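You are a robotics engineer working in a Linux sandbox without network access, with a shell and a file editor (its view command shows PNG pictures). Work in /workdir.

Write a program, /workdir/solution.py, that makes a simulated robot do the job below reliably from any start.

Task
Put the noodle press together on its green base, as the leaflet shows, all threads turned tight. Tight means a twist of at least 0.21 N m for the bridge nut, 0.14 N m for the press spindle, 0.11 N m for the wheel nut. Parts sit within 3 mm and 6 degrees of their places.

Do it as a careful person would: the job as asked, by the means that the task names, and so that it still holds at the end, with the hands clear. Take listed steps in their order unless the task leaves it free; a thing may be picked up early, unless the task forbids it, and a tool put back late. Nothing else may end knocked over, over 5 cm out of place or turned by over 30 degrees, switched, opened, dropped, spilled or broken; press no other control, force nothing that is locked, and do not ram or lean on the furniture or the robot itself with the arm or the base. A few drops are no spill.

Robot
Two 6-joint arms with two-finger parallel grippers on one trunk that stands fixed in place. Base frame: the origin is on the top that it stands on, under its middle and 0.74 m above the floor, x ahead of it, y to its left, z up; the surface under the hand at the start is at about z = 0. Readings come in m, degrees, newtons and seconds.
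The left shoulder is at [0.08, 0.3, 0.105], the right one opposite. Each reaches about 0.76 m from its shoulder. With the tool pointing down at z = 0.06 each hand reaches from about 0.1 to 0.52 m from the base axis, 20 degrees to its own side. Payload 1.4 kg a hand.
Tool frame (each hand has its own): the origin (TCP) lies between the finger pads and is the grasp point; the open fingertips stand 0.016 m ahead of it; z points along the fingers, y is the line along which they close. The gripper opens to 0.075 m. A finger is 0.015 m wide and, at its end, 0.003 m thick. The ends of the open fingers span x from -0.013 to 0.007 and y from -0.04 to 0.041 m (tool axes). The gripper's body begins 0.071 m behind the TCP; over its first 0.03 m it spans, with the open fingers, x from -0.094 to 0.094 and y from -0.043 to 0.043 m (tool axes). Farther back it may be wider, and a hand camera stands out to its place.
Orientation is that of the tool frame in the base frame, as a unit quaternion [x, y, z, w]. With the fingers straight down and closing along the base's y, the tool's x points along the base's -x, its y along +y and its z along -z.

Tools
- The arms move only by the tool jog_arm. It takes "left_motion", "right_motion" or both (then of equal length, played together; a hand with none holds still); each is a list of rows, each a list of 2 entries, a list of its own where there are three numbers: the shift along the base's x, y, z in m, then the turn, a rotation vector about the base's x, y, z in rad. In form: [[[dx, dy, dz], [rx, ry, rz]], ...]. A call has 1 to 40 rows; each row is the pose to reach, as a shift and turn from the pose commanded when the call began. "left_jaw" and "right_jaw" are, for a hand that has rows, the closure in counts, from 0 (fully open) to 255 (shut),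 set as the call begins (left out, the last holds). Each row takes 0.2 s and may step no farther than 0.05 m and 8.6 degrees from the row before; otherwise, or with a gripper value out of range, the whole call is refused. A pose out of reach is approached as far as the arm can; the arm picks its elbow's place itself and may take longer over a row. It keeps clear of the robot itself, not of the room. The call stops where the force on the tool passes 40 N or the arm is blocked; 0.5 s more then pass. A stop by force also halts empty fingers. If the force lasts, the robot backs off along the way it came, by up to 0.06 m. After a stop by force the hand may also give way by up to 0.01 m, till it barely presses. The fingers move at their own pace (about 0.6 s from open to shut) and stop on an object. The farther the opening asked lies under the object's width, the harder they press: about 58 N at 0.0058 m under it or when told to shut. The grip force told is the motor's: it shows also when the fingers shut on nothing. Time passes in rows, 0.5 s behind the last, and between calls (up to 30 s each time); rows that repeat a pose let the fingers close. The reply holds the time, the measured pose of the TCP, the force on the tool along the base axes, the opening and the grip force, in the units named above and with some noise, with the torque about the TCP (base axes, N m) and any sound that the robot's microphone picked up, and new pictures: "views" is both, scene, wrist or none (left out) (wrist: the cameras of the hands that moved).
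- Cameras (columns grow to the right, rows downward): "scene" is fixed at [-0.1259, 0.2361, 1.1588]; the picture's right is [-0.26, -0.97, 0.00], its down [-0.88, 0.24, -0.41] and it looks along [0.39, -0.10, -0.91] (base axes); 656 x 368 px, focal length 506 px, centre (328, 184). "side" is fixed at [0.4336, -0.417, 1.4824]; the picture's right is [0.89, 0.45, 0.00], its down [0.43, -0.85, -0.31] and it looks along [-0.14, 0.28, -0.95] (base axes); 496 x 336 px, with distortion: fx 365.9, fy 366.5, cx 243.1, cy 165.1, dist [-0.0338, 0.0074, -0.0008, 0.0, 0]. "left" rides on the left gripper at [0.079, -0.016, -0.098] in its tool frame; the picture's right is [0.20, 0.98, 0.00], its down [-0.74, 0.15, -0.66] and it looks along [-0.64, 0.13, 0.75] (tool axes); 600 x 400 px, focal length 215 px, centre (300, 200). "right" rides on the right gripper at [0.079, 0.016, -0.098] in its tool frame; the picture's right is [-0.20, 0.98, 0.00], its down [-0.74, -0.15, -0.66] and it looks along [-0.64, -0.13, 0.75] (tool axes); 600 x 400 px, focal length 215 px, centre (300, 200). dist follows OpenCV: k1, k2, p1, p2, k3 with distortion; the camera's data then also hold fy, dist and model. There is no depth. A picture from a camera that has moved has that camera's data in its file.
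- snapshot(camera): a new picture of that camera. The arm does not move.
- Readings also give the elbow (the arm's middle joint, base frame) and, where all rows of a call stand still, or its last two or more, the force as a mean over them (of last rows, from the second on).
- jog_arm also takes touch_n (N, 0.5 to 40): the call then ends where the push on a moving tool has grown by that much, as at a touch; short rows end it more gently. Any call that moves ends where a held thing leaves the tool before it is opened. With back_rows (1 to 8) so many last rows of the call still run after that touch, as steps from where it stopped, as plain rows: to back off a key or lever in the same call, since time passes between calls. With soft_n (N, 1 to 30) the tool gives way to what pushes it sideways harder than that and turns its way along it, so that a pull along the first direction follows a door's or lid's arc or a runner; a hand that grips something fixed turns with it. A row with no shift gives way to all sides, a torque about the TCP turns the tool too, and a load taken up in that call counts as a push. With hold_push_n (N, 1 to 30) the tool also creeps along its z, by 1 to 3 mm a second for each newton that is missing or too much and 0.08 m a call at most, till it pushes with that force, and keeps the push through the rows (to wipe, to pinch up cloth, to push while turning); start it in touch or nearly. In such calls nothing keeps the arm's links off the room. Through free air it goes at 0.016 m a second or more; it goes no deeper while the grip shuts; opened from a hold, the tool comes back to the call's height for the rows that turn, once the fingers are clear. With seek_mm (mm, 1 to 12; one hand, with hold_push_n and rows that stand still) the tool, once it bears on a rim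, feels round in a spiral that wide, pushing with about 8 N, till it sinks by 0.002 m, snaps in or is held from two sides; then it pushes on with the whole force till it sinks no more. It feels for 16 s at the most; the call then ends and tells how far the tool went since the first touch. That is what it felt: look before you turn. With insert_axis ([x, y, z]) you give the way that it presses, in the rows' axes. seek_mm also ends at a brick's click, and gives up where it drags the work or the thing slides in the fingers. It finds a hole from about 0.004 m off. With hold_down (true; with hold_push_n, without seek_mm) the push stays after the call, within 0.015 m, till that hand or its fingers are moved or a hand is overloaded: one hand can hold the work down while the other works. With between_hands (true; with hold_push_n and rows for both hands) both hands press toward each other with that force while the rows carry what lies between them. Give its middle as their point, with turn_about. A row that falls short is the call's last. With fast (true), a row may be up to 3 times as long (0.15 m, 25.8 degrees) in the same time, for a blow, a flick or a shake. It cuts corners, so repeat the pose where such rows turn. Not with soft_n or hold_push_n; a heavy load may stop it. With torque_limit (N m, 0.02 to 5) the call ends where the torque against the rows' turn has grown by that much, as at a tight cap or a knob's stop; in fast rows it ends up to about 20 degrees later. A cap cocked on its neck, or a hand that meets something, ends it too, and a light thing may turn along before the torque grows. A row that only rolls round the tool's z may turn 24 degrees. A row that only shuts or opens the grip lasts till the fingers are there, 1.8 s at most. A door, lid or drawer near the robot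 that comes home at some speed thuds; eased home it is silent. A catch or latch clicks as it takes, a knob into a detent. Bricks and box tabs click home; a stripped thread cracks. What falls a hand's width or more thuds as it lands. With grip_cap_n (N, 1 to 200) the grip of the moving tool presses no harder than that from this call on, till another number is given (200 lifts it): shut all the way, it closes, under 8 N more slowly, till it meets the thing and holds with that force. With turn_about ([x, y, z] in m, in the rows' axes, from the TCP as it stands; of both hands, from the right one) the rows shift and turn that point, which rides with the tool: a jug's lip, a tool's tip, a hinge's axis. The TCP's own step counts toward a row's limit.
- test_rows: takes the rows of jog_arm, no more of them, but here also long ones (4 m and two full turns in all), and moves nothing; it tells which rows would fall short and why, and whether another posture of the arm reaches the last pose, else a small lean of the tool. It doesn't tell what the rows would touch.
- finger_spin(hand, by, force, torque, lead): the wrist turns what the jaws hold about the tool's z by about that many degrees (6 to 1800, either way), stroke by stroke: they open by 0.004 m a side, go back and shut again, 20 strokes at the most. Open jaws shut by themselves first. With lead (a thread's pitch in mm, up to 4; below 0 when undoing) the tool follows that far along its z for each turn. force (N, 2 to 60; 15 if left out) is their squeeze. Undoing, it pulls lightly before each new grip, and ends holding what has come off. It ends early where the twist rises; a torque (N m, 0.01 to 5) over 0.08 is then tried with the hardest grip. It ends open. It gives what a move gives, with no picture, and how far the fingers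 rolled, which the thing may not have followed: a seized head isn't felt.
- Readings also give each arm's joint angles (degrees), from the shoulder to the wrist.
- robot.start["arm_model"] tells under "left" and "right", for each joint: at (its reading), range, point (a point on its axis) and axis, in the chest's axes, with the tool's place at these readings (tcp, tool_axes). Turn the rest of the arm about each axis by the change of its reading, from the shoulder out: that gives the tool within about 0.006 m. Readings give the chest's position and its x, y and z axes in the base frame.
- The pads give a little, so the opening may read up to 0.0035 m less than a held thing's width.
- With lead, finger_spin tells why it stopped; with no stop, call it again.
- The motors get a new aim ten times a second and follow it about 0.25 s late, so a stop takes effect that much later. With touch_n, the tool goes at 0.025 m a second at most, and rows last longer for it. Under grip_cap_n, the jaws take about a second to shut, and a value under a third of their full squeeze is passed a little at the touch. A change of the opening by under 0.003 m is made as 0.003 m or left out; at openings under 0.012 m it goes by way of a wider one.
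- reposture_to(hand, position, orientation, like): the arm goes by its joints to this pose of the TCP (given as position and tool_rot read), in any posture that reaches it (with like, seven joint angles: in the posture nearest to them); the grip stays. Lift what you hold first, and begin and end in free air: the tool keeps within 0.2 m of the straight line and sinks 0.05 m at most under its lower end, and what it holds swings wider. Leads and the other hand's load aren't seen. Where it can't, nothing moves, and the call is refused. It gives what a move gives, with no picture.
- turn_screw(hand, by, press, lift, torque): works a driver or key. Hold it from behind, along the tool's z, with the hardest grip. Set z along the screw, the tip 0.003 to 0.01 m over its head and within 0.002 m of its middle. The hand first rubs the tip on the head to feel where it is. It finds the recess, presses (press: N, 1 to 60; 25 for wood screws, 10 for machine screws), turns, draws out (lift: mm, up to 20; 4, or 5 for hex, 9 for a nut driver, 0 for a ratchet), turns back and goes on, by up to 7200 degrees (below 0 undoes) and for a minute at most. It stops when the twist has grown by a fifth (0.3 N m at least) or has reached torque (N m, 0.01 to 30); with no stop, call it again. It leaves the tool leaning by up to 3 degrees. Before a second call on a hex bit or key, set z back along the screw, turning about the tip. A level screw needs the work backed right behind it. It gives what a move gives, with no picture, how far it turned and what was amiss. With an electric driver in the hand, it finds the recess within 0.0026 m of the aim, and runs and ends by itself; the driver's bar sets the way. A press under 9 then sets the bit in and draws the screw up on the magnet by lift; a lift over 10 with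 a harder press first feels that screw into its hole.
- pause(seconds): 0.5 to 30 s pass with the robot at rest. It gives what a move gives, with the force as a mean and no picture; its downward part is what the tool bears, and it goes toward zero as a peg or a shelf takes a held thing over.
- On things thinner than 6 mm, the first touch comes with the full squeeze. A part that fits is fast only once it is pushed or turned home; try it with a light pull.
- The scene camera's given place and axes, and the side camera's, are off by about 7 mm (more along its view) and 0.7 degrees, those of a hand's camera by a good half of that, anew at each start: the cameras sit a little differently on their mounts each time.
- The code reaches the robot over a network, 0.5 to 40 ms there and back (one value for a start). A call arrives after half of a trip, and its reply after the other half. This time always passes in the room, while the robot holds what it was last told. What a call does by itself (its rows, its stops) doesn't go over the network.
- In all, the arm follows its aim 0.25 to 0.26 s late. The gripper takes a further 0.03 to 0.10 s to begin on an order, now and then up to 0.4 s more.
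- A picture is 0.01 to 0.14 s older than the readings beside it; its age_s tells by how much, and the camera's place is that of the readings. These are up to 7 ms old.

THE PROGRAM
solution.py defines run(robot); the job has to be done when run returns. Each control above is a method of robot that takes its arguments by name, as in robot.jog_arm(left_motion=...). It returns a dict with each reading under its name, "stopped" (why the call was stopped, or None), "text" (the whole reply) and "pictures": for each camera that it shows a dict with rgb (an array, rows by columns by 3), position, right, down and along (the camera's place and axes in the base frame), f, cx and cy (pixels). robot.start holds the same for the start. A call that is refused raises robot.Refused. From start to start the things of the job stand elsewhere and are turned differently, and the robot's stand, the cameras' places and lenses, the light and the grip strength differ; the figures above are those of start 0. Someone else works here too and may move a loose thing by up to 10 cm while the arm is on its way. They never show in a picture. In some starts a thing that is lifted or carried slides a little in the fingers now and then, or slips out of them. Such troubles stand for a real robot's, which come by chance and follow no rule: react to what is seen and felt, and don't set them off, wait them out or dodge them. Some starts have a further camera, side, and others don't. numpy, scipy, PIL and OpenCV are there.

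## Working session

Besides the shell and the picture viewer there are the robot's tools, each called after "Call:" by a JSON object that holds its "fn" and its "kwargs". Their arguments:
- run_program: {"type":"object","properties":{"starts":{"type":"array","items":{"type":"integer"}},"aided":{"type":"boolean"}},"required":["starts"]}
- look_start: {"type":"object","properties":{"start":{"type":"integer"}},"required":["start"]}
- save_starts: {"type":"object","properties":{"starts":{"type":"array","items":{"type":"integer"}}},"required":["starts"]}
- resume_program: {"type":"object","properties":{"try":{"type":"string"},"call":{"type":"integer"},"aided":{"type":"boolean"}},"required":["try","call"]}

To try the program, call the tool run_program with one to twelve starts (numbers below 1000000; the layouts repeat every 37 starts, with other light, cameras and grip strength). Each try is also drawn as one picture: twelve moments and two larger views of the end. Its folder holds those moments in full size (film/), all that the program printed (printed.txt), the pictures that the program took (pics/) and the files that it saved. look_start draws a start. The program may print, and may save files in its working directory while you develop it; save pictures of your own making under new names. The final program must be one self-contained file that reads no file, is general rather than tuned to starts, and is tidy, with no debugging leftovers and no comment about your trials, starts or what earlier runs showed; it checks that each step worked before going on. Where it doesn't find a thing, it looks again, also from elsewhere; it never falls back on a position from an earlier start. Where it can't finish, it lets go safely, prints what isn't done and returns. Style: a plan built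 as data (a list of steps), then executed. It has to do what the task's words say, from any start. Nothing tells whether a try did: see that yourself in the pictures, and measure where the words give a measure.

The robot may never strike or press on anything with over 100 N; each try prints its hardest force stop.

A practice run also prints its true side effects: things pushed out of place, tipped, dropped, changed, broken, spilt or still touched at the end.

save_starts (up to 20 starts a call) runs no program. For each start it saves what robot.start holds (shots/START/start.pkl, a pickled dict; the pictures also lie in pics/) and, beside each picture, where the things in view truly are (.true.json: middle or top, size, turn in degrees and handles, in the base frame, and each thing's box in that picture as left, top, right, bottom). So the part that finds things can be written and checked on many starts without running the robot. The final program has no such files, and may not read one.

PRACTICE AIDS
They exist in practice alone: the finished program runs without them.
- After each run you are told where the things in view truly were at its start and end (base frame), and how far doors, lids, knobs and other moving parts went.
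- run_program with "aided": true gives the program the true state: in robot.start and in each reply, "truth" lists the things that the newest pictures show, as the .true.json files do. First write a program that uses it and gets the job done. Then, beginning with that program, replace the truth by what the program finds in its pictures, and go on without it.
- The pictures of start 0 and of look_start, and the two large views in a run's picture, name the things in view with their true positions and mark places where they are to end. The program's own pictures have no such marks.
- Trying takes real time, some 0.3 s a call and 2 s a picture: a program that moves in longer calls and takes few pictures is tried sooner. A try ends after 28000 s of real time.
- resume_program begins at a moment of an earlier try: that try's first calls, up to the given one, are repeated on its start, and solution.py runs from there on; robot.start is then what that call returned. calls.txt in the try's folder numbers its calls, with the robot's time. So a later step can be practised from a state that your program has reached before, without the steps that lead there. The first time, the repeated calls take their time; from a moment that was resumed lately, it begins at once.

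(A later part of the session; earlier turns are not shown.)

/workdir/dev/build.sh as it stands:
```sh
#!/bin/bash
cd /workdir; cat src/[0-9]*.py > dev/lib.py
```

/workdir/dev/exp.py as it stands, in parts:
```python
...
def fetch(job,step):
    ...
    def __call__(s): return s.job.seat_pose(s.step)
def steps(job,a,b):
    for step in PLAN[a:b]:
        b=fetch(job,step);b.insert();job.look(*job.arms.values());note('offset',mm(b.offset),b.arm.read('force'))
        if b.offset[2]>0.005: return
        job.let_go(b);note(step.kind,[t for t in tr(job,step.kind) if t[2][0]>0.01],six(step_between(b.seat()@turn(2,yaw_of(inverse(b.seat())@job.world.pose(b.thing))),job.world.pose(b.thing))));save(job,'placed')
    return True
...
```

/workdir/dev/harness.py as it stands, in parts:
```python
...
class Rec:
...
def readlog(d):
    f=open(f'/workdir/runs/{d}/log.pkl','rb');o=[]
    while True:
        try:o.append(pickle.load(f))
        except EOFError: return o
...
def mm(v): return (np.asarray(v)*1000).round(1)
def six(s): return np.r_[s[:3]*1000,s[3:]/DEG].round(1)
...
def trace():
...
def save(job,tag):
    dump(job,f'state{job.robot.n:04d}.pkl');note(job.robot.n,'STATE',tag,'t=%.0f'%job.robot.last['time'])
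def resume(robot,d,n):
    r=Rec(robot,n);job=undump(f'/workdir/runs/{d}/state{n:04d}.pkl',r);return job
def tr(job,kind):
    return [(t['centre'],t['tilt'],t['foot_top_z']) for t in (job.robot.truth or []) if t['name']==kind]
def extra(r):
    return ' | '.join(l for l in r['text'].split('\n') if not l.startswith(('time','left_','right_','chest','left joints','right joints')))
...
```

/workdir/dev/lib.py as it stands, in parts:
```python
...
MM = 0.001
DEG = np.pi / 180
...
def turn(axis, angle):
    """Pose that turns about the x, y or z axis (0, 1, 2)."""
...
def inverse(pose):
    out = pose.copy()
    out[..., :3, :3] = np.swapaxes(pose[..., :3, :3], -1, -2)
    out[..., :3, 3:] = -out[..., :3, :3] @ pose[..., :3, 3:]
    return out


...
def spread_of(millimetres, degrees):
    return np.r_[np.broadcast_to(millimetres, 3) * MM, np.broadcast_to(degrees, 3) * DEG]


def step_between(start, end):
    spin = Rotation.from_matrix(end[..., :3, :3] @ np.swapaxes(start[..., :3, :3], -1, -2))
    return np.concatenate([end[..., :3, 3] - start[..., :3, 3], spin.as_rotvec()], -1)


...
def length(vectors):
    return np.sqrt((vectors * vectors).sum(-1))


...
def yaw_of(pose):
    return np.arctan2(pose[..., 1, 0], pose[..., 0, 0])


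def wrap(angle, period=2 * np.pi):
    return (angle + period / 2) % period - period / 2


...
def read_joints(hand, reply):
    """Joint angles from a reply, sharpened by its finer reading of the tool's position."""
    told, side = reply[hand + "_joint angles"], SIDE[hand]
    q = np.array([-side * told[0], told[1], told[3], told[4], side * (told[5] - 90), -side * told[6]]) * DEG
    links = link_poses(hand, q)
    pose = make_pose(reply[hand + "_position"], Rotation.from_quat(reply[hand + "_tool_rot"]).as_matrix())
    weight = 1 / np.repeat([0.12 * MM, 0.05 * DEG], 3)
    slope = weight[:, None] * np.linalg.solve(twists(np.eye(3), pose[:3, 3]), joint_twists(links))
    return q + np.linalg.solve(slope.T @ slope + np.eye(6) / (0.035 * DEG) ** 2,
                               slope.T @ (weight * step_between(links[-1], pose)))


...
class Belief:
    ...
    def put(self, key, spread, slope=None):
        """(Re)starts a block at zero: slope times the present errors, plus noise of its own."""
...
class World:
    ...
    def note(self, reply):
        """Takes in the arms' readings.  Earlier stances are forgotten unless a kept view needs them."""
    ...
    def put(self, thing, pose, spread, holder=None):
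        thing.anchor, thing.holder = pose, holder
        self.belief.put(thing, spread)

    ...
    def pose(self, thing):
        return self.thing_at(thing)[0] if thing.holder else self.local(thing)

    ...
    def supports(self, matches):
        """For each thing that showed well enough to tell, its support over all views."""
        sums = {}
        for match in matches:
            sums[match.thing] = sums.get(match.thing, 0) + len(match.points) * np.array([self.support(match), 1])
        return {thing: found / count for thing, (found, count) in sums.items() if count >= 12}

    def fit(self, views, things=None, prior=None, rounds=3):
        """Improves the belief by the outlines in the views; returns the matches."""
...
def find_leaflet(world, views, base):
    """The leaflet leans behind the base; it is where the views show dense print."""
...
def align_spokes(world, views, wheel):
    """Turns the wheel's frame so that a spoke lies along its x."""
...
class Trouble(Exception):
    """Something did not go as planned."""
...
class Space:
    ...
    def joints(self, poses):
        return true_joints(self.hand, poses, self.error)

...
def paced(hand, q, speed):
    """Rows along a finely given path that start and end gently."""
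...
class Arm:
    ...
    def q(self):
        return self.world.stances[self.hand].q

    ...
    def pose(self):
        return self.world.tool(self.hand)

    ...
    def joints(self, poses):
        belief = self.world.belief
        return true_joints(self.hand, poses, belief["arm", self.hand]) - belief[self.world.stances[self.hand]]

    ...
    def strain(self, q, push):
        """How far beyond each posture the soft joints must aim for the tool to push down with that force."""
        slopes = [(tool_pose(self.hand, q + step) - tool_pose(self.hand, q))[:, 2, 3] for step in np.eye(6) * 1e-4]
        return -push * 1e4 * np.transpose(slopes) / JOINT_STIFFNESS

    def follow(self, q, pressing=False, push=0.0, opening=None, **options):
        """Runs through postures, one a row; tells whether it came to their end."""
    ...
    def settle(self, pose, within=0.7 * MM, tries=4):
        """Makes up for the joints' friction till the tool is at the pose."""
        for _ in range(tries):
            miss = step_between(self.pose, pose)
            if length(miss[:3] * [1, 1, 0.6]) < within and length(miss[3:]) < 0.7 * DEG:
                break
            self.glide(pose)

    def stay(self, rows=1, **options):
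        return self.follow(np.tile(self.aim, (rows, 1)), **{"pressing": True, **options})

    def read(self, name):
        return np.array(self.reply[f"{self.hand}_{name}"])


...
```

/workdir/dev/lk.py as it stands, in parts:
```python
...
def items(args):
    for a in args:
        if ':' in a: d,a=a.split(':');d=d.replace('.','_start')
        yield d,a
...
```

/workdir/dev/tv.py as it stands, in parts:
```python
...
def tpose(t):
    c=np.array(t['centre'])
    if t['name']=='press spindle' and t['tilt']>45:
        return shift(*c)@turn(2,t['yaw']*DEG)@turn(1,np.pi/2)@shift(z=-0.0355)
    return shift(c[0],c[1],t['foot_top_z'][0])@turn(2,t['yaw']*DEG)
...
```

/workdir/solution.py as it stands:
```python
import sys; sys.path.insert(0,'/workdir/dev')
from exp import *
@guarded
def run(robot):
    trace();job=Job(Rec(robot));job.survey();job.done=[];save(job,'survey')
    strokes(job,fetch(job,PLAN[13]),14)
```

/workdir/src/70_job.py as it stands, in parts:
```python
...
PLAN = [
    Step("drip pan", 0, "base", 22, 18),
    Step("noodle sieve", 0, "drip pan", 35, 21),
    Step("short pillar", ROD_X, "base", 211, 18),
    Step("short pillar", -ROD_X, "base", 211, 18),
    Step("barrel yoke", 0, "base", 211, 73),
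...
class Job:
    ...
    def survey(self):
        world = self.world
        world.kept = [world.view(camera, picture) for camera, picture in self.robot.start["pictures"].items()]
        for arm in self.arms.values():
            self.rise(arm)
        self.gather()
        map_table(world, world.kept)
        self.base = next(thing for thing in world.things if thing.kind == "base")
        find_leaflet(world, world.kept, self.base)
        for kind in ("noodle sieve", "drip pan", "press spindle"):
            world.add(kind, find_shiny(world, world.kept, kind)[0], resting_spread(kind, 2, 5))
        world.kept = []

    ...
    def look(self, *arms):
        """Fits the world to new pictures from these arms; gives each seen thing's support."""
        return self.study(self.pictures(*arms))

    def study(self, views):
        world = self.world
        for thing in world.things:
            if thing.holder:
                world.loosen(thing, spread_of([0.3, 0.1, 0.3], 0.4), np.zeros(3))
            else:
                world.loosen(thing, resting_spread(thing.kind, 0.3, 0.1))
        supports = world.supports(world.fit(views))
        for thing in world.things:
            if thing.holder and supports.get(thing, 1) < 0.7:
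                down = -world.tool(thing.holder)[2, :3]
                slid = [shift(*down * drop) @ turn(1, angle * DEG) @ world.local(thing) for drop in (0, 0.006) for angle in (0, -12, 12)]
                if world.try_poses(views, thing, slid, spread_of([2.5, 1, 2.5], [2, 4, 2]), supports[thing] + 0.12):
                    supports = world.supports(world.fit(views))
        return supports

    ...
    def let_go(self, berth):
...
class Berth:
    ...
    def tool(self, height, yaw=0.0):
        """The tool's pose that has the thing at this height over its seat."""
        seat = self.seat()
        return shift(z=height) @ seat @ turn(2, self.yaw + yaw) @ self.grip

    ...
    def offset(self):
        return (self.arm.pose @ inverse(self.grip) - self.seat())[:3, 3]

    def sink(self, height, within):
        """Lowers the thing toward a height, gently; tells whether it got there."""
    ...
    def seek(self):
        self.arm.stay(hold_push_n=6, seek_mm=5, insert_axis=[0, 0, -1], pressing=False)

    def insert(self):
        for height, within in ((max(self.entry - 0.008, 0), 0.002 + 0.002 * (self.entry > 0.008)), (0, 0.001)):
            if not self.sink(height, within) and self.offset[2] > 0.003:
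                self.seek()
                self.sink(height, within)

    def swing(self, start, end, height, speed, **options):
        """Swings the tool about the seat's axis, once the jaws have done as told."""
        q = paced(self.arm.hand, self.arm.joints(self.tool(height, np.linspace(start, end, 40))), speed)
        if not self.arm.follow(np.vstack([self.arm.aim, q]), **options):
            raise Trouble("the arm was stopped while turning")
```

```bash
cd /workdir; python - <<'E'
f='src/70_job.py';s=open(f).read()
s=s.replace('''        find_leaflet(world, world.kept, self.base)
''','''        find_leaflet(world, world.kept, self.base)
        align_spokes(world, world.kept, next(thing for thing in world.things if thing.kind == "hand wheel"))
''')
s=s.replace('''                    supports = world.supports(world.fit(views))
        return supports''','''                    supports = world.supports(world.fit(views))
            if thing.kind == "hand wheel" and supports.get(thing, 0) > 0.6 and world.pose(thing)[2, 3] < 0.005:
                align_spokes(world, views, thing)
        return supports''')
open(f,'w').write(s)
f='dev/exp.py';s=open(f).read()
s=s[:s.index('def steps')]+'''def begin(robot):
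    trace();job=Job(Rec(robot));job.survey();job.done=[];w=job.world
    from tv import tpose
    T={}
    for r in [robot.start]+[e[3] for e in readlog(os.path.basename(os.getcwd()))]:
        for t in r.get('truth',[]): T[t['name']]=t
    if 'press spindle' in T:
        t=[t for t in w.things if t.kind=='press spindle'][0];P=tpose(T['press spindle']);note('spindle miss',six(step_between(P,w.pose(t))))
        w.put(t,P,spread_of([3,3,0.05],[0.03,0.03,4]))
        note('wheel yaw miss',wrap(yaw_of(w.pose([t for t in w.things if t.kind=='hand wheel'][0]))/DEG-T['hand wheel']['yaw'],60).round(1))
    save(job,'survey');return job
def steps(job,a,b):
    for step in PLAN[a:b]: finish(job,step,fetch(job,step))
def finish(job,step,b):
    if step.torque: screw(job,b,step)
    elif step.kind=='hand wheel': key(job,b)
    else: b.insert()
    job.look(*job.arms.values());note('offset',mm(b.offset),b.arm.read('force'))
    if b.offset[2]>0.005 and not step.torque: save(job,'high');raise Trouble('too high')
    job.let_go(b);note('PLACED',step.kind,[t for t in tr(job,step.kind) if t[2][0]>0.01],six(step_between(b.seat()@turn(2,yaw_of(inverse(b.seat())@job.world.pose(b.thing))),job.world.pose(b.thing)))[:5]);save(job,'placed')
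def say(job,b,tag):
    arm=b.arm;r=arm.reply;h=arm.hand;d=step_between(b.tool(0),arm.pose)
    note(job.robot.n,tag,mm(b.offset),(d[3:]/DEG).round(1),r[h+'_force'],r[h+'_torque'][2],r[h+'_gripper_width'],r[h+'_finger_force'],r['time'])
def key(job,b):
    b.sink(0,0.001);say(job,b,'down');save(job,'down')
    for i in range(18):
        if b.offset[2]<0.004: break
        b.yaw-=4*DEG;b.arm.follow(b.arm.joints(b.tool(b.offset[2]))[None],push=3,pressing=True);say(job,b,'keyed')
    b.sink(0,0.001);say(job,b,'down')
def screw(job,b,step,cap=12):
    arm=b.arm;h=arm.hand;w=job.world;note('stroke',b.stroke/DEG)
    if not b.sink(b.entry-0.008,0.004): say(job,b,'stuck');b.seek()
    b.sink(0,0.001);say(job,b,'down');save(job,'down');T=[];z=b.offset[2]
    for i in range(70):
        b.swing(0,-b.stroke,z,0.8,push=3*(i<2),pressing=True,opening=0,grip_cap_n=cap);T.append(arm.read('torque')[2]);tw=T[-1]-np.median(T)
        if i<2 or i%5==0 or tw>0.07: say(job,b,'turned %d'%i)
        if arm.opening<0.01: raise Trouble('lost')
        if tw>1.3*step.torque: save(job,'tight');return
        if tw>0.08 and T[-2]-np.median(T)>0.08: cap*=1.3
        if i==0:
            arm.follow(arm.q[None],push=-3,pressing=True);say(job,b,'pulled');b.grip
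            arm.follow(arm.joints(b.tool(z,-b.stroke))[None],pressing=True)
        b.swing(-b.stroke,0,z,1,opening=b.hold.width+0.012);arm.settle(b.tool(z),1.5*MM,2)
        if i%5==4: save(job,'open')
'''
open(f,'w').write(s)
open('solution.py','w').write('''import sys; sys.path.insert(0,'/workdir/dev')
from exp import *
@guarded
def run(robot):
    steps(begin(robot),0,17)
''')
E
bash dev/build.sh; cd dev; python -c "import exp"
```

```text
(no output)
```

Call:
{"fn": "run_program", "kwargs": {"starts": [0,1,2,3], "aided": true}}

```text
start 0: the program ran to its end; ended at 149 s after 75 calls; force stops 0; side effects: none; picture: runs/015_start0/film.png
truly, at the start (base frame, m): drip pan middle [0.304, 0.275, 0.009], turned 25.0 degrees; noodle sieve middle [0.206, 0.447, 0.013], turned -155.0 degrees; barrel yoke middle [0.443, 0.292, 0.008], turned -87.0 degrees; noodle die middle [0.074, -0.165, 0.007], turned -35.0 degrees; dough barrel middle [0.33, -0.222, 0.03], turned 107.0 degrees; wooden plunger middle [0.403, -0.358, 0.04], turned -112.0 degrees; thrust pad middle [0.479, 0.019, 0.009], turned -75.0 degrees; press bridge middle [0.562, 0.441, 0.012], turned 86.0 degrees; short pillar middle [0.238, 0.049, 0.028], turned 26.0 degrees; tall pillar middle [0.404, -0.146, 0.05], turned -67.0 degrees; short pillar middle [0.192, 0.15, 0.028], turned -34.0 degrees; tall pillar middle [0.488, -0.184, 0.05], turned -98.0 degrees; hand wheel middle [0.453, 0.463, 0.006], turned -85.0 degrees; bridge nut middle [0.562, -0.225, 0.01], turned 114.0 degrees; bridge nut middle [0.302, -0.34, 0.01], turned -99.0 degrees; press spindle middle [0.614, -0.33, 0.013], turned -3.0 degrees
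truly, at the end (base frame, m): drip pan middle [0.361, 0.049, 0.027], turned -25.0 degrees; noodle sieve middle [0.16, 0.421, 0.013], turned -154.0 degrees; barrel yoke middle [0.443, 0.292, 0.008], turned -87.0 degrees; noodle die middle [0.074, -0.165, 0.007], turned -35.0 degrees; dough barrel middle [0.33, -0.222, 0.03], turned 107.0 degrees; wooden plunger middle [0.403, -0.358, 0.04], turned -112.0 degrees; thrust pad middle [0.479, 0.019, 0.009], turned -75.0 degrees; press bridge middle [0.562, 0.441, 0.012], turned 86.0 degrees; short pillar middle [0.238, 0.049, 0.028], turned 26.0 degrees; tall pillar middle [0.404, -0.146, 0.05], turned -67.0 degrees; short pillar middle [0.192, 0.15, 0.028], turned -34.0 degrees; tall pillar middle [0.488, -0.184, 0.05], turned -98.0 degrees; hand wheel middle [0.453, 0.463, 0.006], turned -85.0 degrees; bridge nut middle [0.562, -0.225, 0.01], turned 114.0 degrees; bridge nut middle [0.302, -0.34, 0.01], turned -99.0 degrees; press spindle middle [0.614, -0.33, 0.013], turned -3.0 degrees

start 1: the program ran to its end; ended at 647 s after 367 calls; force stops 0; side effects: np bridge is still touched; picture: runs/015_start1/film.png
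truly, at the start (base frame, m): drip pan middle [0.155, 0.016, 0.009], turned 103.0 degrees; noodle sieve middle [0.332, 0.026, 0.013], turned 1.0 degrees; barrel yoke middle [0.311, 0.166, 0.008], turned 176.0 degrees; noodle die middle [0.218, -0.339, 0.007], turned -172.0 degrees; dough barrel middle [0.179, -0.153, 0.03], turned 72.0 degrees; wooden plunger middle [0.398, -0.624, 0.04], turned 86.0 degrees; thrust pad middle [0.474, -0.571, 0.009], turned 92.0 degrees; press bridge middle [0.554, 0.165, 0.012], turned 2.0 degrees; short pillar middle [0.516, -0.277, 0.028], turned -69.0 degrees; tall pillar middle [0.465, -0.223, 0.05], turned -72.0 degrees; short pillar middle [0.511, -0.123, 0.028], turned -124.0 degrees; tall pillar middle [0.351, -0.307, 0.05], turned -75.0 degrees; hand wheel middle [0.336, 0.37, 0.006], turned 153.0 degrees; bridge nut middle [0.352, -0.516, 0.01], turned 26.0 degrees; bridge nut middle [0.222, -0.403, 0.01], turned -14.0 degrees; press spindle middle [0.367, -0.379, 0.013], turned 111.0 degrees
truly, at the end (base frame, m): drip pan middle [0.361, -0.151, 0.027], turned 70.0 degrees; noodle sieve middle [0.361, -0.15, 0.034], turned 0.0 degrees; barrel yoke middle [0.36, -0.149, 0.081], turned 90.0 degrees; noodle die middle [0.36, -0.149, 0.09], turned -120.0 degrees; dough barrel middle [0.361, -0.15, 0.116], turned 72.0 degrees; wooden plunger middle [0.361, -0.15, 0.126], turned 147.0 degrees; thrust pad middle [0.361, -0.149, 0.167], turned 132.0 degrees; press bridge middle [0.545, 0.167, 0.042], turned -2.0 degrees; short pillar middle [0.361, -0.231, 0.046], turned -89.0 degrees; tall pillar middle [0.36, -0.232, 0.133], turned -133.0 degrees; short pillar middle [0.36, -0.069, 0.046], turned -105.0 degrees;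 tall pillar middle [0.361, -0.068, 0.133], turned -66.0 degrees; hand wheel middle [0.336, 0.37, 0.006], turned 153.0 degrees; bridge nut middle [0.352, -0.516, 0.01], turned 26.0 degrees; bridge nut middle [0.222, -0.403, 0.01], turned -14.0 degrees; press spindle middle [0.367, -0.379, 0.013], turned 111.0 degrees

start 2: the program ran to its end; ended at 331 s after 178 calls; force stops 0; side effects: none; picture: runs/015_start2/film.png
truly, at the start (base frame, m): drip pan middle [0.142, 0.469, 0.009], turned -127.0 degrees; noodle sieve middle [0.545, 0.664, 0.013], turned 168.0 degrees; barrel yoke middle [0.395, 0.49, 0.008], turned -61.0 degrees; noodle die middle [0.11, 0.167, 0.007], turned 7.0 degrees; dough barrel middle [0.098, 0.005, 0.03], turned 176.0 degrees; wooden plunger middle [0.464, -0.179, 0.04], turned -6.0 degrees; thrust pad middle [0.426, 0.004, 0.009], turned -48.0 degrees; press bridge middle [0.577, 0.487, 0.012], turned -61.0 degrees; short pillar middle [0.255, 0.373, 0.028], turned -107.0 degrees; tall pillar middle [0.375, 0.075, 0.05], turned -127.0 degrees; short pillar middle [0.192, 0.201, 0.028], turned -6.0 degrees; tall pillar middle [0.379, -0.006, 0.05], turned -91.0 degrees; hand wheel middle [0.339, 0.701, 0.006], turned 0.0 degrees; bridge nut middle [0.473, 0.219, 0.01], turned 73.0 degrees; bridge nut middle [0.428, -0.306, 0.01], turned 56.0 degrees; press spindle middle [0.478, 0.121, 0.013], turned 72.0 degrees
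truly, at the end (base frame, m): drip pan middle [0.359, 0.249, 0.027], turned -120.0 degrees; noodle sieve middle [0.359, 0.25, 0.034], turned 111.0 degrees; barrel yoke middle [0.36, 0.249, 0.081], turned -90.0 degrees; noodle die middle [0.11, 0.167, 0.007], turned 7.0 degrees; dough barrel middle [0.098, 0.005, 0.03], turned 176.0 degrees; wooden plunger middle [0.464, -0.179, 0.04], turned -6.0 degrees; thrust pad middle [0.426, 0.004, 0.009], turned -48.0 degrees; press bridge middle [0.577, 0.487, 0.012], turned -61.0 degrees; short pillar middle [0.361, 0.168, 0.046], turned 163.0 degrees; tall pillar middle [0.375, 0.075, 0.05], turned -127.0 degrees; short pillar middle [0.361, 0.332, 0.046], turned 85.0 degrees; tall pillar middle [0.379, -0.006, 0.05], turned -91.0 degrees; hand wheel middle [0.339, 0.701, 0.006], turned 0.0 degrees; bridge nut middle [0.473, 0.219, 0.01], turned 73.0 degrees; bridge nut middle [0.428, -0.306, 0.01], turned 56.0 degrees; press spindle middle [0.478, 0.121, 0.013], turned 72.0 degrees

start 3: the program ran to its end; ended at 1197 s after 554 calls; force stops 0; side effects: none; picture: runs/015_start3/film.png
truly, at the start (base frame, m): drip pan middle [0.164, 0.414, 0.009], turned 7.0 degrees; noodle sieve middle [0.2, 0.666, 0.013], turned 20.0 degrees; barrel yoke middle [0.364, 0.481, 0.008], turned -87.0 degrees; noodle die middle [0.138, 0.154, 0.007], turned 158.0 degrees; dough barrel middle [0.098, -0.064, 0.03], turned -70.0 degrees; wooden plunger middle [0.614, -0.148, 0.04], turned 41.0 degrees; thrust pad middle [0.274, -0.128, 0.009], turned 84.0 degrees; press bridge middle [0.498, 0.526, 0.012], turned 97.0 degrees; short pillar middle [0.236, -0.065, 0.028], turned -7.0 degrees; tall pillar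 middle [0.34, 0.072, 0.05], turned -87.0 degrees; short pillar middle [0.109, -0.166, 0.028], turned 101.0 degrees; tall pillar middle [0.483, 0.089, 0.05], turned -93.0 degrees; hand wheel middle [0.459, 0.738, 0.006], turned -140.0 degrees; bridge nut middle [0.225, 0.133, 0.01], turned 115.0 degrees; bridge nut middle [0.338, -0.146, 0.01], turned -64.0 degrees; press spindle middle [0.391, 0.067, 0.013], turned 76.0 degrees
truly, at the end (base frame, m): drip pan middle [0.359, 0.25, 0.027], turned 5.0 degrees; noodle sieve middle [0.358, 0.249, 0.034], turned -77.0 degrees; barrel yoke middle [0.36, 0.251, 0.081], turned -90.0 degrees; noodle die middle [0.36, 0.251, 0.09], turned -72.0 degrees; dough barrel middle [0.36, 0.251, 0.116], turned 49.0 degrees; wooden plunger middle [0.361, 0.251, 0.126], turned 80.0 degrees; thrust pad middle [0.362, 0.251, 0.167], turned 144.0 degrees; press bridge middle [0.36, 0.25, 0.195], turned 90.0 degrees; short pillar middle [0.36, 0.332, 0.045], turned 63.0 degrees; tall pillar middle [0.36, 0.167, 0.133], turned -78.0 degrees; short pillar middle [0.36, 0.168, 0.046], turned 172.0 degrees; tall pillar middle [0.36, 0.332, 0.133], turned -113.0 degrees; hand wheel middle [0.459, 0.738, 0.006], turned -140.0 degrees; bridge nut middle [0.36, 0.332, 0.207], turned -123.0 degrees; bridge nut middle [0.338, -0.146, 0.01], turned -64.0 degrees; press spindle middle [0.391, 0.067, 0.013], turned 76.0 degrees
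```

```bash
cd /workdir; for s in 0 1 2; do echo == $s; head -2 runs/015_start$s/notes.txt; grep -v '^  ' runs/015_start$s/notes.txt | tail -9 | cut -c1-200; done; echo == 3; grep -v '^  ' runs/015_start3/notes.txt | sed -n '/choose press bridge/,$p' | cut -c1-170
```

```text
== 0
spindle miss [-733.5  108.    -0.1   -0.     0.    13. ]
wheel yaw miss -0.2
offset [ 1.3 -2.2  2.5] [-0.1  0.5  7.1]
68 look lr drip pan sup 0.88 base 0.65 [-0.5  1.4 -1.8  0.6  1.   1.3] 
PLACED drip pan [([0.361, 0.049, 0.027], 0, [0.018, 0.035])] [ 0.8 -0.7  0.7 -0.6 -1. ]
69 STATE placed t=135
choose noodle sieve left 15 False 0.6
75 look l noodle sieve sup 0.15 base -1.00 [-0.  0.  0. -0. -0.  0.] 
Traceback (most recent call last):
lib.Trouble: it isn't where it was

== 1
spindle miss [-23.9  67.5  -0.1   0.   -0.  179. ]
wheel yaw miss -0.2
choose press bridge left 50 False 0.9
359 look l press bridge sup 0.86 base -1.00 [ 0.8  0.6 -0.  -0.   0.1  0.2] 
361 look l press bridge sup 0.72 base -1.00 [ 0.7  0.5 -0.1  0.1 -0.  -0. ] 
367 look l press bridge sup 0.76 base -1.00 [ 0.3  1.3 -0.4  3.  -2.1  5. ] 
width 0.0252
367 STATE picked t=647
Traceback (most recent call last):
lib.Trouble: it can't be set down as it is held

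== 2
spindle miss [ 25.1  66.1  -0.1   0.   -0.  178. ]
wheel yaw miss -0.0
168 STATE brought t=316
174 look lr barrel yoke sup 0.86 base 0.88 [ 0.1 -0.  -0.4  0.3  0.3 -0.3] 
offset [-1.3 -0.4  1. ] [ 0.1 -0.1  1.6]
177 look lr barrel yoke sup 0.86 base 0.87 [-0.1 -0.2  0.1 -0.1 -0.5  0. ] 
PLACED barrel yoke [([0.36, 0.249, 0.081], 0, [0.073, 0.089])] [-1.1 -0.3  1.2 -0.2 -0.6]
178 STATE placed t=331
Traceback (most recent call last):
IndexError: list index out of range

== 3
choose press bridge left 30 False 0.8
430 look l press bridge sup 0.98 base -1.00 [ 0.   0.8 -0.1 -0.1  0.  -0. ] 
432 look l press bridge sup 0.98 base -1.00 [-0.   0.1 -0.  -0.  -0.   0. ] 
436 look l press bridge sup 0.86 base -1.00 [-0.1  0.1  0.2 -0.  -0.2  0. ] 
width 0.0262
436 STATE picked t=749
440 look lr press bridge sup 0.83 base 0.84 [-0.  -0.1  0.  -0.1  0.1 -0. ] 
442 look lr press bridge sup 0.94 base 0.88 [-0.  -0.  -0.  -0.  -0.4 -0. ] 
444 STATE brought t=766
450 look lr press bridge sup 0.77 base 0.74 [ 0.1 -0.   0.1 -0.   0.3 -0. ] 
offset [0.1 0.4 1.1] [ 0.3 -0.9  1.5]
453 look lr press bridge sup 0.77 base 0.82 [-0.3  0.  -0.5  0.3  0.8 -0.1] 
PLACED press bridge [([0.36, 0.25, 0.195], 0, [0.183, 0.207])] [-0.2  0.2  0.6  0.1 -0.1]
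454 STATE placed t=778
choose bridge nut left 42 False 0.4
460 look l bridge nut sup 0.94 base 0.76 [-0.7  0.6 -0.4 -0.2 -0.  -0. ] 
462 look l bridge nut sup 0.93 base 0.66 [ 0.1  0.1  0.1 -0.3 -0.2 -0. ] 
466 look l bridge nut sup 0.84 base 0.77 [-0.2 -0.1 -0.7  0.2 -0.4 -0.4] 
width 0.0269
466 STATE picked t=798
471 look lr bridge nut sup 0.72 base 0.80 [-0.2  0.   0.5  0.3 -0.  -0.1] 
473 look lr bridge nut sup 0.73 base 0.75 [ 0.3  0.  -0.3  0.2  0.1 -0.3] 
474 STATE brought t=818
stroke 110.0
476 down [-0.3 -0.2  6.8] [ 0.1 -0.8 -0.6] [0.4, -1.8, 5.6] 0.03 0.0269 54.8 821.1
476 STATE down t=821
477 turned 0 [-0.6  1.4  6.8] [  -1.1   -0.  -109.3] [-0.7, -0.9, 2.0] 0.04 0.0273 13.2 826.0
478 pulled [-0.5  0.9  7.6] [  -2.    -0.2 -109.3] [-1.8, -1.8, -6.9] 0.0 0.0273 13.5 826.8
482 turned 1 [-3.   4.  -0.9] [  -1.2    2.3 -109.1] [-0.8, -0.4, 0.1] 0.07 0.0275 10.6 837.5
490 STATE open t=873
491 turned 5 [ 1.4 -1.2  7. ] [   0.1    0.  -109.8] [-2.3, -2.2, -2.2] 0.04 0.0273 13.4 879.1
500 STATE open t=924
501 turned 10 [0.3 0.7 6. ] [   0.4    0.1 -109.2] [-0.5, -0.9, -0.8] 0.03 0.0273 10.5 929.8
510 STATE open t=975
511 turned 15 [ 0.8 -0.   5.6] [  -0.1    0.1 -109.6] [0.1, -0.7, 0.3] 0.0 0.0273 11.3 980.6
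519 turned 19 [ 0.7 -0.6  7.4] [  -0.1    0.1 -109.2] [-1.4, -2.3, -1.9] 0.13 0.0273 13.0 1021.3
520 STATE open t=1026
521 turned 20 [-0.5  1.2  7.5] [   0.     0.4 -108.9] [-1.0, -2.3, -3.2] 0.09 0.0273 11.5 1031.6
526 turned 22 [0.5 0.  7. ] [  -0.3    0.4 -109.3] [-1.9, -1.2, -2.5] 0.13 0.0273 10.9 1052.8
528 turned 23 [-0.1  0.7  6.9] [  -0.1   -0.1 -109. ] [0.6, -1.4, 0.0] 0.12 0.0273 10.9 1062.9
530 turned 24 [0.2 0.6 6.6] [   0.1    0.2 -108.9] [-1.0, -0.7, -0.9] 0.15 0.0273 9.4 1073.2
531 STATE open t=1078
532 turned 25 [-0.4  1.   6.9] [   0.     0.2 -108.4] [-0.6, -0.5, -1.1] 0.1 0.0273 11.0 1083.2
534 turned 26 [-0.4  1.3  7.2] [  -0.     0.3 -108.5] [1.1, -0.5, -1.0] 0.18 0.0273 11.2 1093.5
538 turned 28 [0.3 0.1 7.3] [  -0.4    0.3 -109.2] [-2.8, -1.8, -2.0] 0.16 0.0275 9.4 1113.9
540 turned 29 [-0.3  1.   7.3] [   0.3    0.  -108.8] [-1.0, -1.3, -0.6] 0.13 0.0273 11.0 1124.0
541 STATE open t=1128
542 turned 30 [0.4 0.2 7.1] [  -0.1    0.4 -109.1] [-1.2, -1.7, -2.0] 0.12 0.0273 10.5 1134.2
544 turned 31 [-0.3  1.7  7.7] [   0.2    0.3 -109. ] [-1.7, -1.3, 0.4] 0.17 0.0273 8.9 1144.5
546 turned 32 [-0.8  1.8  7.4] [  -0.4    0.5 -108.6] [0.1, -2.3, -2.5] 0.21 0.0273 10.7 1154.6
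548 turned 33 [-0.9  1.8  7. ] [  -0.4   -0.1 -109. ] [-0.5, -3.1, -2.5] 0.19 0.0273 10.9 1164.8
551 STATE open t=1180
552 turned 35 [-1.6  1.7  6.7] [  -0.2    0.6 -108.9] [-0.1, 2.0, 1.4] 0.21 0.0269 16.9 1186.2
554 !! stopped in row 20 (left hand): the held thing left the tool; the commanded pose is now the measured one
ast):
lib.Trouble: the arm was stopped while turning
```

```bash
cd /workdir; cat > dev/calls.py <<'E'
# calls.py run.start a b
import sys; sys.path.insert(0,'/workdir/dev')
from harness import *
L=readlog(sys.argv[1].replace('.','_start'));t=0
for n,name,k,r in L:
    if 'time' not in r: continue
    if int(sys.argv[2])<=n<=int(sys.argv[3]) and (len(sys.argv)<5 or n%int(sys.argv[4])==int(sys.argv[2])%int(sys.argv[4])):
        h='left' if 'left_motion' in k else 'right';m=np.array(k.get(h+'_motion',[[[0]*3]*2]))
        print(n,h[0],len(m),round(r['time']-t,1),six(m[-1].ravel())[[0,1,2,5]],mm(r[h+'_position']),'F',r[h+'_force'],'Tz',r[h+'_torque'][2],mm(r[h+'_gripper_width']),r[h+'_finger_force'],*[f'{a[-5:]}={v if not isinstance(v,float) else round(v,2)}' for a,v in k.items() if 'motion' not in a],'' if r.get('views') or 'views' in k else extra(r)[:80])
    t=r['time']
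E
python dev/calls.py 015.3 526 556 2;  python dev/calls.py 015.3 551 553 2
```

```text
526 l 22 5.8 [  -1.4    4.     1.8 -110.2] [359.  334.  222.4] F [-1.9, -1.2, -2.5] Tz 0.13 27.3 10.9 cap_n=12 t_jaw=255 
528 l 22 5.7 [  -2.1    6.2    2.  -110.1] [358.4 334.7 222.3] F [0.6, -1.4, 0.0] Tz 0.12 27.3 10.9 cap_n=12 t_jaw=255 
530 l 22 6.0 [  -2.9    3.8    1.6 -109.9] [358.5 334.5 222. ] F [-1.0, -0.7, -0.9] Tz 0.15 27.3 9.4 cap_n=12 t_jaw=255 
532 l 22 5.7 [  -2.1    5.3    2.8 -110. ] [357.9 335.  222.4] F [-0.6, -0.5, -1.1] Tz 0.1 27.3 11.0 cap_n=12 t_jaw=255 
534 l 22 5.9 [  -1.4    5.1    1.7 -110. ] [358.1 335.2 222.7] F [1.1, -0.5, -1.0] Tz 0.18 27.3 11.2 cap_n=12 t_jaw=255 
536 l 22 5.8 [  -2.1    3.9    1.9 -110.6] [359.  333.9 222.4] F [-0.9, -1.1, -1.4] Tz 0.1 27.3 11.2 cap_n=12 t_jaw=255 
538 l 22 6.0 [  -2.     5.8    2.3 -109.8] [358.8 334.2 222.6] F [-2.8, -1.8, -2.0] Tz 0.16 27.5 9.4 cap_n=12 t_jaw=255 
540 l 22 5.8 [  -3.2    5.3    2.  -110.1] [358.  335.  222.7] F [-1.0, -1.3, -0.6] Tz 0.13 27.3 11.0 cap_n=12 t_jaw=255 
542 l 22 5.9 [  -1.3    3.9    2.3 -110.3] [358.7 334.1 222.5] F [-1.2, -1.7, -2.0] Tz 0.12 27.3 10.5 cap_n=12 t_jaw=255 
544 l 22 5.9 [  -2.2    5.     1.7 -110. ] [358.  335.7 223.1] F [-1.7, -1.3, 0.4] Tz 0.17 27.3 8.9 cap_n=12 t_jaw=255 
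546 l 22 5.8 [  -1.5    5.2    1.9 -109.8] [357.6 335.7 222.9] F [0.1, -2.3, -2.5] Tz 0.21 27.3 10.7 cap_n=12 t_jaw=255 
548 l 22 5.9 [  -3.3    5.2    2.4 -110.2] [357.6 335.9 222.4] F [-0.5, -3.1, -2.5] Tz 0.19 27.3 10.9 cap_n=15.6 t_jaw=255 
550 l 22 6.4 [  -1.6    4.9    1.5 -109.8] [358.9 332.9 222.7] F [1.5, 1.4, 2.5] Tz 0.03 26.9 16.9 cap_n=20.28 t_jaw=255 
552 l 22 6.5 [  -1.9    5.2    2.  -110.1] [356.8 335.6 222.1] F [-0.1, 2.0, 1.4] Tz 0.21 26.9 16.9 cap_n=20.28 t_jaw=255 
554 l 22 6.4 [  -1.8    4.7    1.3 -110.3] [367.4 324.2 231.3] F [0.8, 0.4, -0.5] Tz 0.02 0.0 41.9 cap_n=20.28 t_jaw=255 stopped in row 20 (left hand): the held thing left the tool; the commanded pose 
551 l 18 4.4 [  2.1  -4.9  -2.  110.1] [360.4 328.8 220.2] F [-0.3, 0.4, -0.8] Tz -0.05 39.9 0.2 t_jaw=119 
553 l 18 4.4 [  2.1  -4.9  -2.  110.1] [360.2 329.5 220.9] F [-1.8, 1.3, -2.9] Tz -0.04 39.9 0.1 t_jaw=119 
```

```bash
cd /workdir; python - <<'E'
import cv2
im=cv2.imread('runs/015_start3/film.png');print(im.shape);cv2.imwrite('v/a.png',im[600:])
E
python dev/calls.py 015.3 505 525 2 | cut -c1-130
```

```text
(1000, 1280, 3)
505 l 22 5.9 [  -2.     5.1    1.  -109.8] [359.1 333.4 222.4] F [-1.2, -1.8, -0.6] Tz 0.03 27.3 10.6 cap_n=12 t_jaw=255 
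507 l 22 5.9 [  -2.6    4.4    2.  -110.3] [359.3 333.9 221.8] F [0.1, -0.1, -1.0] Tz -0.03 27.3 10.0 cap_n=12 t_jaw=255 
509 l 22 5.9 [  -0.9    4.9    2.2 -109.9] [358.9 333.5 221.6] F [0.5, -1.0, -1.1] Tz 0.05 27.3 10.9 cap_n=12 t_jaw=255 
511 l 22 5.7 [  -2.4    4.5    3.  -110.2] [359.3 334.1 221.1] F [0.1, -0.7, 0.3] Tz 0.0 27.3 11.3 cap_n=12 t_jaw=255 
513 l 22 5.9 [  -2.4    5.1    1.1 -109.9] [358.7 334.1 222.6] F [-0.4, -0.1, -0.2] Tz 0.02 27.3 14.4 cap_n=12 t_jaw=255 
515 l 22 5.7 [  -1.2    5.2    1.8 -110.4] [358.5 333.9 221.7] F [0.6, 2.1, 0.9] Tz -0.01 27.3 10.0 cap_n=12 t_jaw=255 
517 l 22 5.8 [  -3.     4.9    3.  -109.7] [359.3 333.7 221.1] F [-0.3, -0.9, -0.9] Tz 0.03 27.1 9.2 cap_n=12 t_jaw=255 
519 l 22 5.9 [  -1.5    4.6    1.5 -110.3] [359.1 333.3 222.9] F [-1.4, -2.3, -1.9] Tz 0.13 27.3 13.0 cap_n=12 t_jaw=255 
521 l 22 5.9 [  -1.8    5.3    2.2 -110. ] [357.9 335.  222.9] F [-1.0, -2.3, -3.2] Tz 0.09 27.3 11.5 cap_n=12 t_jaw=255 
523 l 1 0.7 [-1.5 -0.3 -0.6  0.3] [360.  328.7 220. ] F [0.2, 0.8, -1.1] Tz -0.03 40.3 0.1 
525 l 18 4.4 [  2.1  -4.9  -2.  110.1] [359.8 330.  220.5] F [-1.0, 0.7, -2.1] Tz -0.03 40.3 0.2 t_jaw=119 
```

View /workdir/v/a.png

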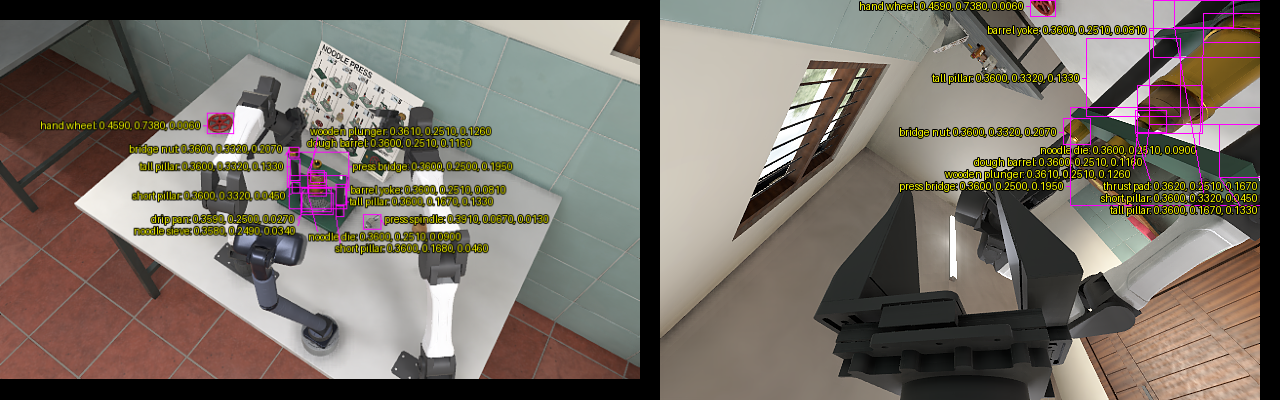

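```bash
cd /workdir; python - <<'E'
f='src/70_job.py';s=open(f).read()
s=s[:s.index('    def swing(')]+'''    def swing(self, start, end, height, speed, push=0.0, **options):
        """Swings the tool about the seat's axis, once the jaws have done as told; tells whether it got round."""
        arm = self.arm
        q = paced(arm.hand, arm.joints(self.tool(height, np.linspace(start, end, 40))), speed)
        return arm.follow(np.vstack([arm.aim, q + arm.strain(q, push)]), **options)

    @property
    def swung(self):
        return yaw_of(self.arm.pose @ inverse(self.tool(0)))
'''
open(f,'w').write(s)
f='dev/exp.py';s=open(f).read()
s=s[:s.index('def screw')]+'''def yaws(job,b): return [(t['foot_top_z'][0],t['yaw'],t['tilt']) for t in job.robot.truth if t['name']==b.thing.kind and length(t['centre']-b.seat()[:3,3])<0.07]
def screw(job,b,step):
    arm=b.arm;h=arm.hand;w=job.world;note('stroke',b.stroke/DEG)
    if not b.sink(b.entry-0.008,0.004): say(job,b,'stuck');b.seek()
    b.sink(0,0.001);say(job,b,'down');job.look(*job.arms.values());note(yaws(job,b));save(job,'down');T=[0.03];z=b.offset[2];A=b.stroke;cap=1.6*step.torque/0.4/b.hold.width/0.85;total=0
    for i in range(90):
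        whole=b.swing(0,-A,z,0.8,push=3*(i<2),pressing=True,opening=0,grip_cap_n=cap,**({'torque_limit':0.8*step.torque} if A==b.stroke and i>0 else {}),**({'views':'wrist'} if i%8==0 or A<b.stroke else {}))
        tw=arm.read('torque')[2]-np.median(T);a=b.swung;total-=a;z=max(z+a/2/np.pi*0.001,0.001)
        if i<2 or i%8==0 or tw>0.07 or A<b.stroke or not whole: say(job,b,'turned %d %.0f %s'%(i,total/DEG,yaws(job,b) if arm.reply['pictures'] else ''))
        if arm.opening<0.01: raise Trouble('lost')
        if whole and tw>1.3*step.torque: save(job,'tight');return
        if tw>0.08 and A<b.stroke: cap*=1.25
        if whole and tw<0.08: T.append(arm.read('torque')[2]);A=b.stroke
        else: A=20*DEG
        b.swing(a,0,z,1,opening=b.hold.width+0.012);arm.settle(b.tool(z),1.5*MM,2)
        if i%5==4: save(job,'open')
def strip(job,b,caps):
    arm=b.arm;z=0.001
    for cap in caps:
        b.swing(b.swung,0,z,1,opening=b.hold.width+0.012);arm.settle(b.tool(z),1.2*MM,3)
        b.swing(0,-20*DEG,z,0.6,pressing=True,opening=0,grip_cap_n=cap,views='wrist');say(job,b,'cap %d %s %s'%(cap,yaws(job,b),extra(arm.reply)[:70]))
        arm.stay(5);say(job,b,'  mean')
'''
open(f,'w').write(s)
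open('solution.py','w').write('''import sys; sys.path.insert(0,'/workdir/dev')
from exp import *
@guarded
def run(robot):
    trace();job=resume(robot,'015_start3',541);b=job.berth
    strip(job,b,[12,20,30,30,40,50,200,200]);job.let_go(b);save(job,'placed')
    steps(job,13,17)
''')
E
bash dev/build.sh; cd dev; python -c "import exp"
```

```text
(no output)
```

Call:
{"fn": "resume_program", "kwargs": {"try": "015_start3", "call": 541, "aided": true}}

```text
start 3: the program ran to its end; ended at 1483 s after 114 calls; force stops 0; side effects: none; picture: runs/016_start3/film.png
truly, at the start (base frame, m): drip pan middle [0.164, 0.414, 0.009], turned 7.0 degrees; noodle sieve middle [0.2, 0.666, 0.013], turned 20.0 degrees; barrel yoke middle [0.364, 0.481, 0.008], turned -87.0 degrees; noodle die middle [0.138, 0.154, 0.007], turned 158.0 degrees; dough barrel middle [0.098, -0.064, 0.03], turned -70.0 degrees; wooden plunger middle [0.614, -0.148, 0.04], turned 41.0 degrees; thrust pad middle [0.274, -0.128, 0.009], turned 84.0 degrees; press bridge middle [0.498, 0.526, 0.012], turned 97.0 degrees; short pillar middle [0.236, -0.065, 0.028], turned -7.0 degrees; tall pillar middle [0.34, 0.072, 0.05], turned -87.0 degrees; short pillar middle [0.109, -0.166, 0.028], turned 101.0 degrees; tall pillar middle [0.483, 0.089, 0.05], turned -93.0 degrees; hand wheel middle [0.459, 0.738, 0.006], turned -140.0 degrees; bridge nut middle [0.225, 0.133, 0.01], turned 115.0 degrees; bridge nut middle [0.338, -0.146, 0.01], turned -64.0 degrees; press spindle middle [0.391, 0.067, 0.013], turned 76.0 degrees
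truly, at the end (base frame, m): drip pan middle [0.359, 0.25, 0.027], turned 5.0 degrees; noodle sieve middle [0.358, 0.249, 0.034], turned -77.0 degrees; barrel yoke middle [0.36, 0.251, 0.081], turned -90.0 degrees; noodle die middle [0.361, 0.251, 0.09], turned -72.0 degrees; dough barrel middle [0.36, 0.25, 0.116], turned 49.0 degrees; wooden plunger middle [0.361, 0.251, 0.126], turned 80.0 degrees; thrust pad middle [0.361, 0.25, 0.167], turned 143.0 degrees; press bridge middle [0.36, 0.249, 0.195], turned 89.0 degrees; short pillar middle [0.361, 0.332, 0.045], turned 63.0 degrees; tall pillar middle [0.36, 0.167, 0.133], turned -78.0 degrees; short pillar middle [0.36, 0.167, 0.046], turned 172.0 degrees; tall pillar middle [0.36, 0.332, 0.133], turned -113.0 degrees; hand wheel middle [0.459, 0.738, 0.006], turned -140.0 degrees; bridge nut middle [0.36, 0.332, 0.207], turned -130.0 degrees; bridge nut middle [0.36, 0.168, 0.207], turned 20.0 degrees; press spindle middle [0.391, 0.067, 0.013], turned 76.0 degrees
```

```bash
cd /workdir; grep -v '^  ' runs/016_start3/notes.txt | grep -v "STATE open" | cut -c1-200
```

```text
546 cap 12 [(0.197, -120.0, 0)]  [0.2 0.6 2.2] [ -0.2  -0.4 -18.9] [-0.8, 0.0, 0.3] 0.21 0.0277 13.4 1134.6
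547   mean [0.1 0.5 2.3] [ -0.1  -0.4 -19.1] [0.6, -0.7, 0.3] 0.13 0.0275 13.4 1136.1
549 cap 20 [(0.197, -120.0, 0)]  [ 0.2 -0.6  1.8] [  0.2  -0.4 -18.2] [-0.3, 0.1, 0.8] 0.19 0.0275 18.7 1141.6
550   mean [ 0.1 -0.2  1.9] [  0.2  -0.4 -18.2] [-0.3, -0.1, 1.2] 0.15 0.0275 18.2 1143.2
552 cap 30 [(0.197, -126.0, 0)]  [0.4 0.8 1.9] [  0.1  -0.4 -17.9] [0.8, 0.4, 0.8] 0.24 0.0273 29.0 1148.2
553   mean [0.4 0.8 1.9] [  0.1  -0.3 -18. ] [0.9, -1.3, 0.4] 0.32 0.0273 28.6 1149.8
555 cap 30 [(0.197, -126.0, 0)]  [0.1 0.3 1.8] [  0.1  -0.6 -18.1] [0.4, -1.9, 0.5] 0.35 0.0273 27.5 1154.9
556   mean [0.  0.4 1.8] [  0.1  -0.6 -18.2] [-0.5, -1.1, 0.1] 0.3 0.0273 27.2 1156.4
558 cap 40 [(0.197, -129.0, 0)]  [-0.2  0.   0.3] [ -0.5  -0.6 -17.6] [1.3, -2.7, -0.2] 0.53 0.0271 36.2 1161.3
559   mean [-0.2  0.2  0.4] [ -0.5  -0.6 -17.8] [0.4, 0.2, 1.1] 0.29 0.0271 36.8 1162.9
561 cap 50 [(0.197, -131.0, 0)]  [0.2 0.8 1.6] [  0.1  -0.8 -17.3] [0.1, -0.6, 1.6] 0.38 0.0267 55.2 1167.6
562   mean [0.3 0.7 1.7] [  0.1  -0.7 -17.4] [-0.2, 0.3, 1.4] 0.19 0.0267 55.2 1169.1
564 cap 200 [(0.197, -133.0, 0)]  [0.6 0.9 0.3] [ -0.4  -0.7 -17. ] [-0.2, -0.9, 0.7] 0.33 0.0267 54.9 1173.8
565   mean [0.6 0.8 0.3] [ -0.4  -0.7 -17.1] [1.3, -0.8, 0.6] 0.34 0.0267 54.7 1175.4
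567 cap 200 [(0.197, -133.0, 0)]  [0.6 1.1 1.3] [ -0.4  -0.8 -17.9] [0.3, -0.9, 0.9] 0.33 0.0267 55.1 1179.9
568   mean [0.6 1.  1.2] [ -0.4  -0.8 -18. ] [0.1, -1.2, 0.5] 0.24 0.0267 55.2 1181.5
571 look lr bridge nut sup 0.90 base -1.00 [-0.6 -0.7 -1.3  1.1  0.2 -0.3] 
572 STATE placed t=1187
choose bridge nut left 46 False 0.2
577 look l bridge nut sup 0.96 base -1.00 [-1.   0.9  0.  -0.2 -0.2 -0. ] 
579 look l bridge nut sup 0.86 base -1.00 [-0.1  0.   0.  -0.1 -0.1  0. ] 
586 look l bridge nut sup 0.99 base -1.00 [ 0.1  0.1  1.4  1.   5.1 -1.7] MOVED
width 0.0269
586 STATE picked t=1209
589 look lr bridge nut sup 0.97 base 0.71 [-0.3 -0.   0.4  0.1 -0.3  0.3] 
591 look lr bridge nut sup 0.90 base 0.74 [ 0.6 -0.2 -1.2  0.1 -0.4  0.1] 
593 STATE brought t=1226
stroke 115.0
596 down [0.9 0.6 5.8] [-0.2 -1.8 -0.5] [-1.5, -1.7, 6.9] 0.0 0.0267 55.2 1230.3
597 look lr bridge nut sup 0.89 base 0.77 [-0.2  0.3 -1.1 -0.7  0.2  0.8] 
[(0.204, 32.0, 0)]
597 STATE down t=1231
598 turned 0 115 [(0.204, -82.0, 0)] [0.2 1.2 6.3] [  -0.7   -0.  -115.2] [-0.9, -1.5, 0.2] 0.04 0.0269 33.6 1236.7
601 turned 1 230  [ 0.1 -1.2  6.3] [   0.5    0.3 -114.3] [-0.2, 0.0, 2.7] 0.02 0.0271 31.5 1250.1
615 turned 8 1030 [(0.201, 85.0, 0)] [ 0.5 -0.7  4. ] [   0.2   -0.3 -114.5] [-1.2, -1.2, -1.7] 0.01 0.0273 31.3 1333.5
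631 turned 16 1947 [(0.198, -113.0, 0)] [0.6 0.3 2.5] [   0.3   -0.  -114.8] [-2.8, -1.2, -2.2] 0.07 0.0269 32.7 1420.2
635 !! stopped in row 21 (left hand): the torque grew by the amount asked; the commanded pose is now the measured one
635 turned 18 2164  [-0.4 -0.9  1. ] [  -0.5    0.4 -103.1] [1.3, 0.6, 0.8] -0.14 0.0273 32.8 1441.5
638 turned 19 2183 [(0.197, 50.0, 0)] [2.3 0.5 0.6] [  0.1  -0.8 -18.8] [0.9, -0.3, -0.4] 0.15 0.0269 30.9 1449.0
641 turned 20 2201 [(0.197, 35.0, 0)] [1.1 0.9 2.1] [  0.   -0.4 -18.4] [-0.6, -1.3, 0.0] 0.29 0.0273 40.3 1454.4
643 turned 21 2219 [(0.197, 22.0, 0)] [1.4 0.9 0.9] [ -0.3  -0.1 -18.2] [-0.4, -0.8, 0.0] 0.19 0.0267 54.9 1458.9
645 turned 22 2237 [(0.197, 20.0, 0)] [2.6 0.9 1.7] [ -0.2  -1.3 -17.7] [-1.5, -1.8, 0.8] 0.47 0.0267 55.1 1463.3
645 STATE tight t=1463
646 look lr bridge nut sup 0.67 base 0.82 [ 2.7  0.2 -0.8 -0.2  1.2  0.5] 
offset [0.7 0.4 0.1] [-1.5 -1.8  0.8]
649 look lr bridge nut sup 0.61 base 0.81 [-1.8 -0.4 -1.  -1.7  4.7 -0. ] 
PLACED bridge nut [([0.36, 0.332, 0.207], 0, [0.197, 0.217]), ([0.36, 0.168, 0.207], 0, [0.197, 0.217])] [-0.5  0.2 -0.9 -2.   4.9]
650 STATE placed t=1470
choose press spindle right 105 True 2.0
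655 look r press spindle sup 0.04 base 0.85 [ 0.  0. -0. -0.  0.  0.] 
Traceback (most recent call last):
lib.Trouble: it isn't where it was
```

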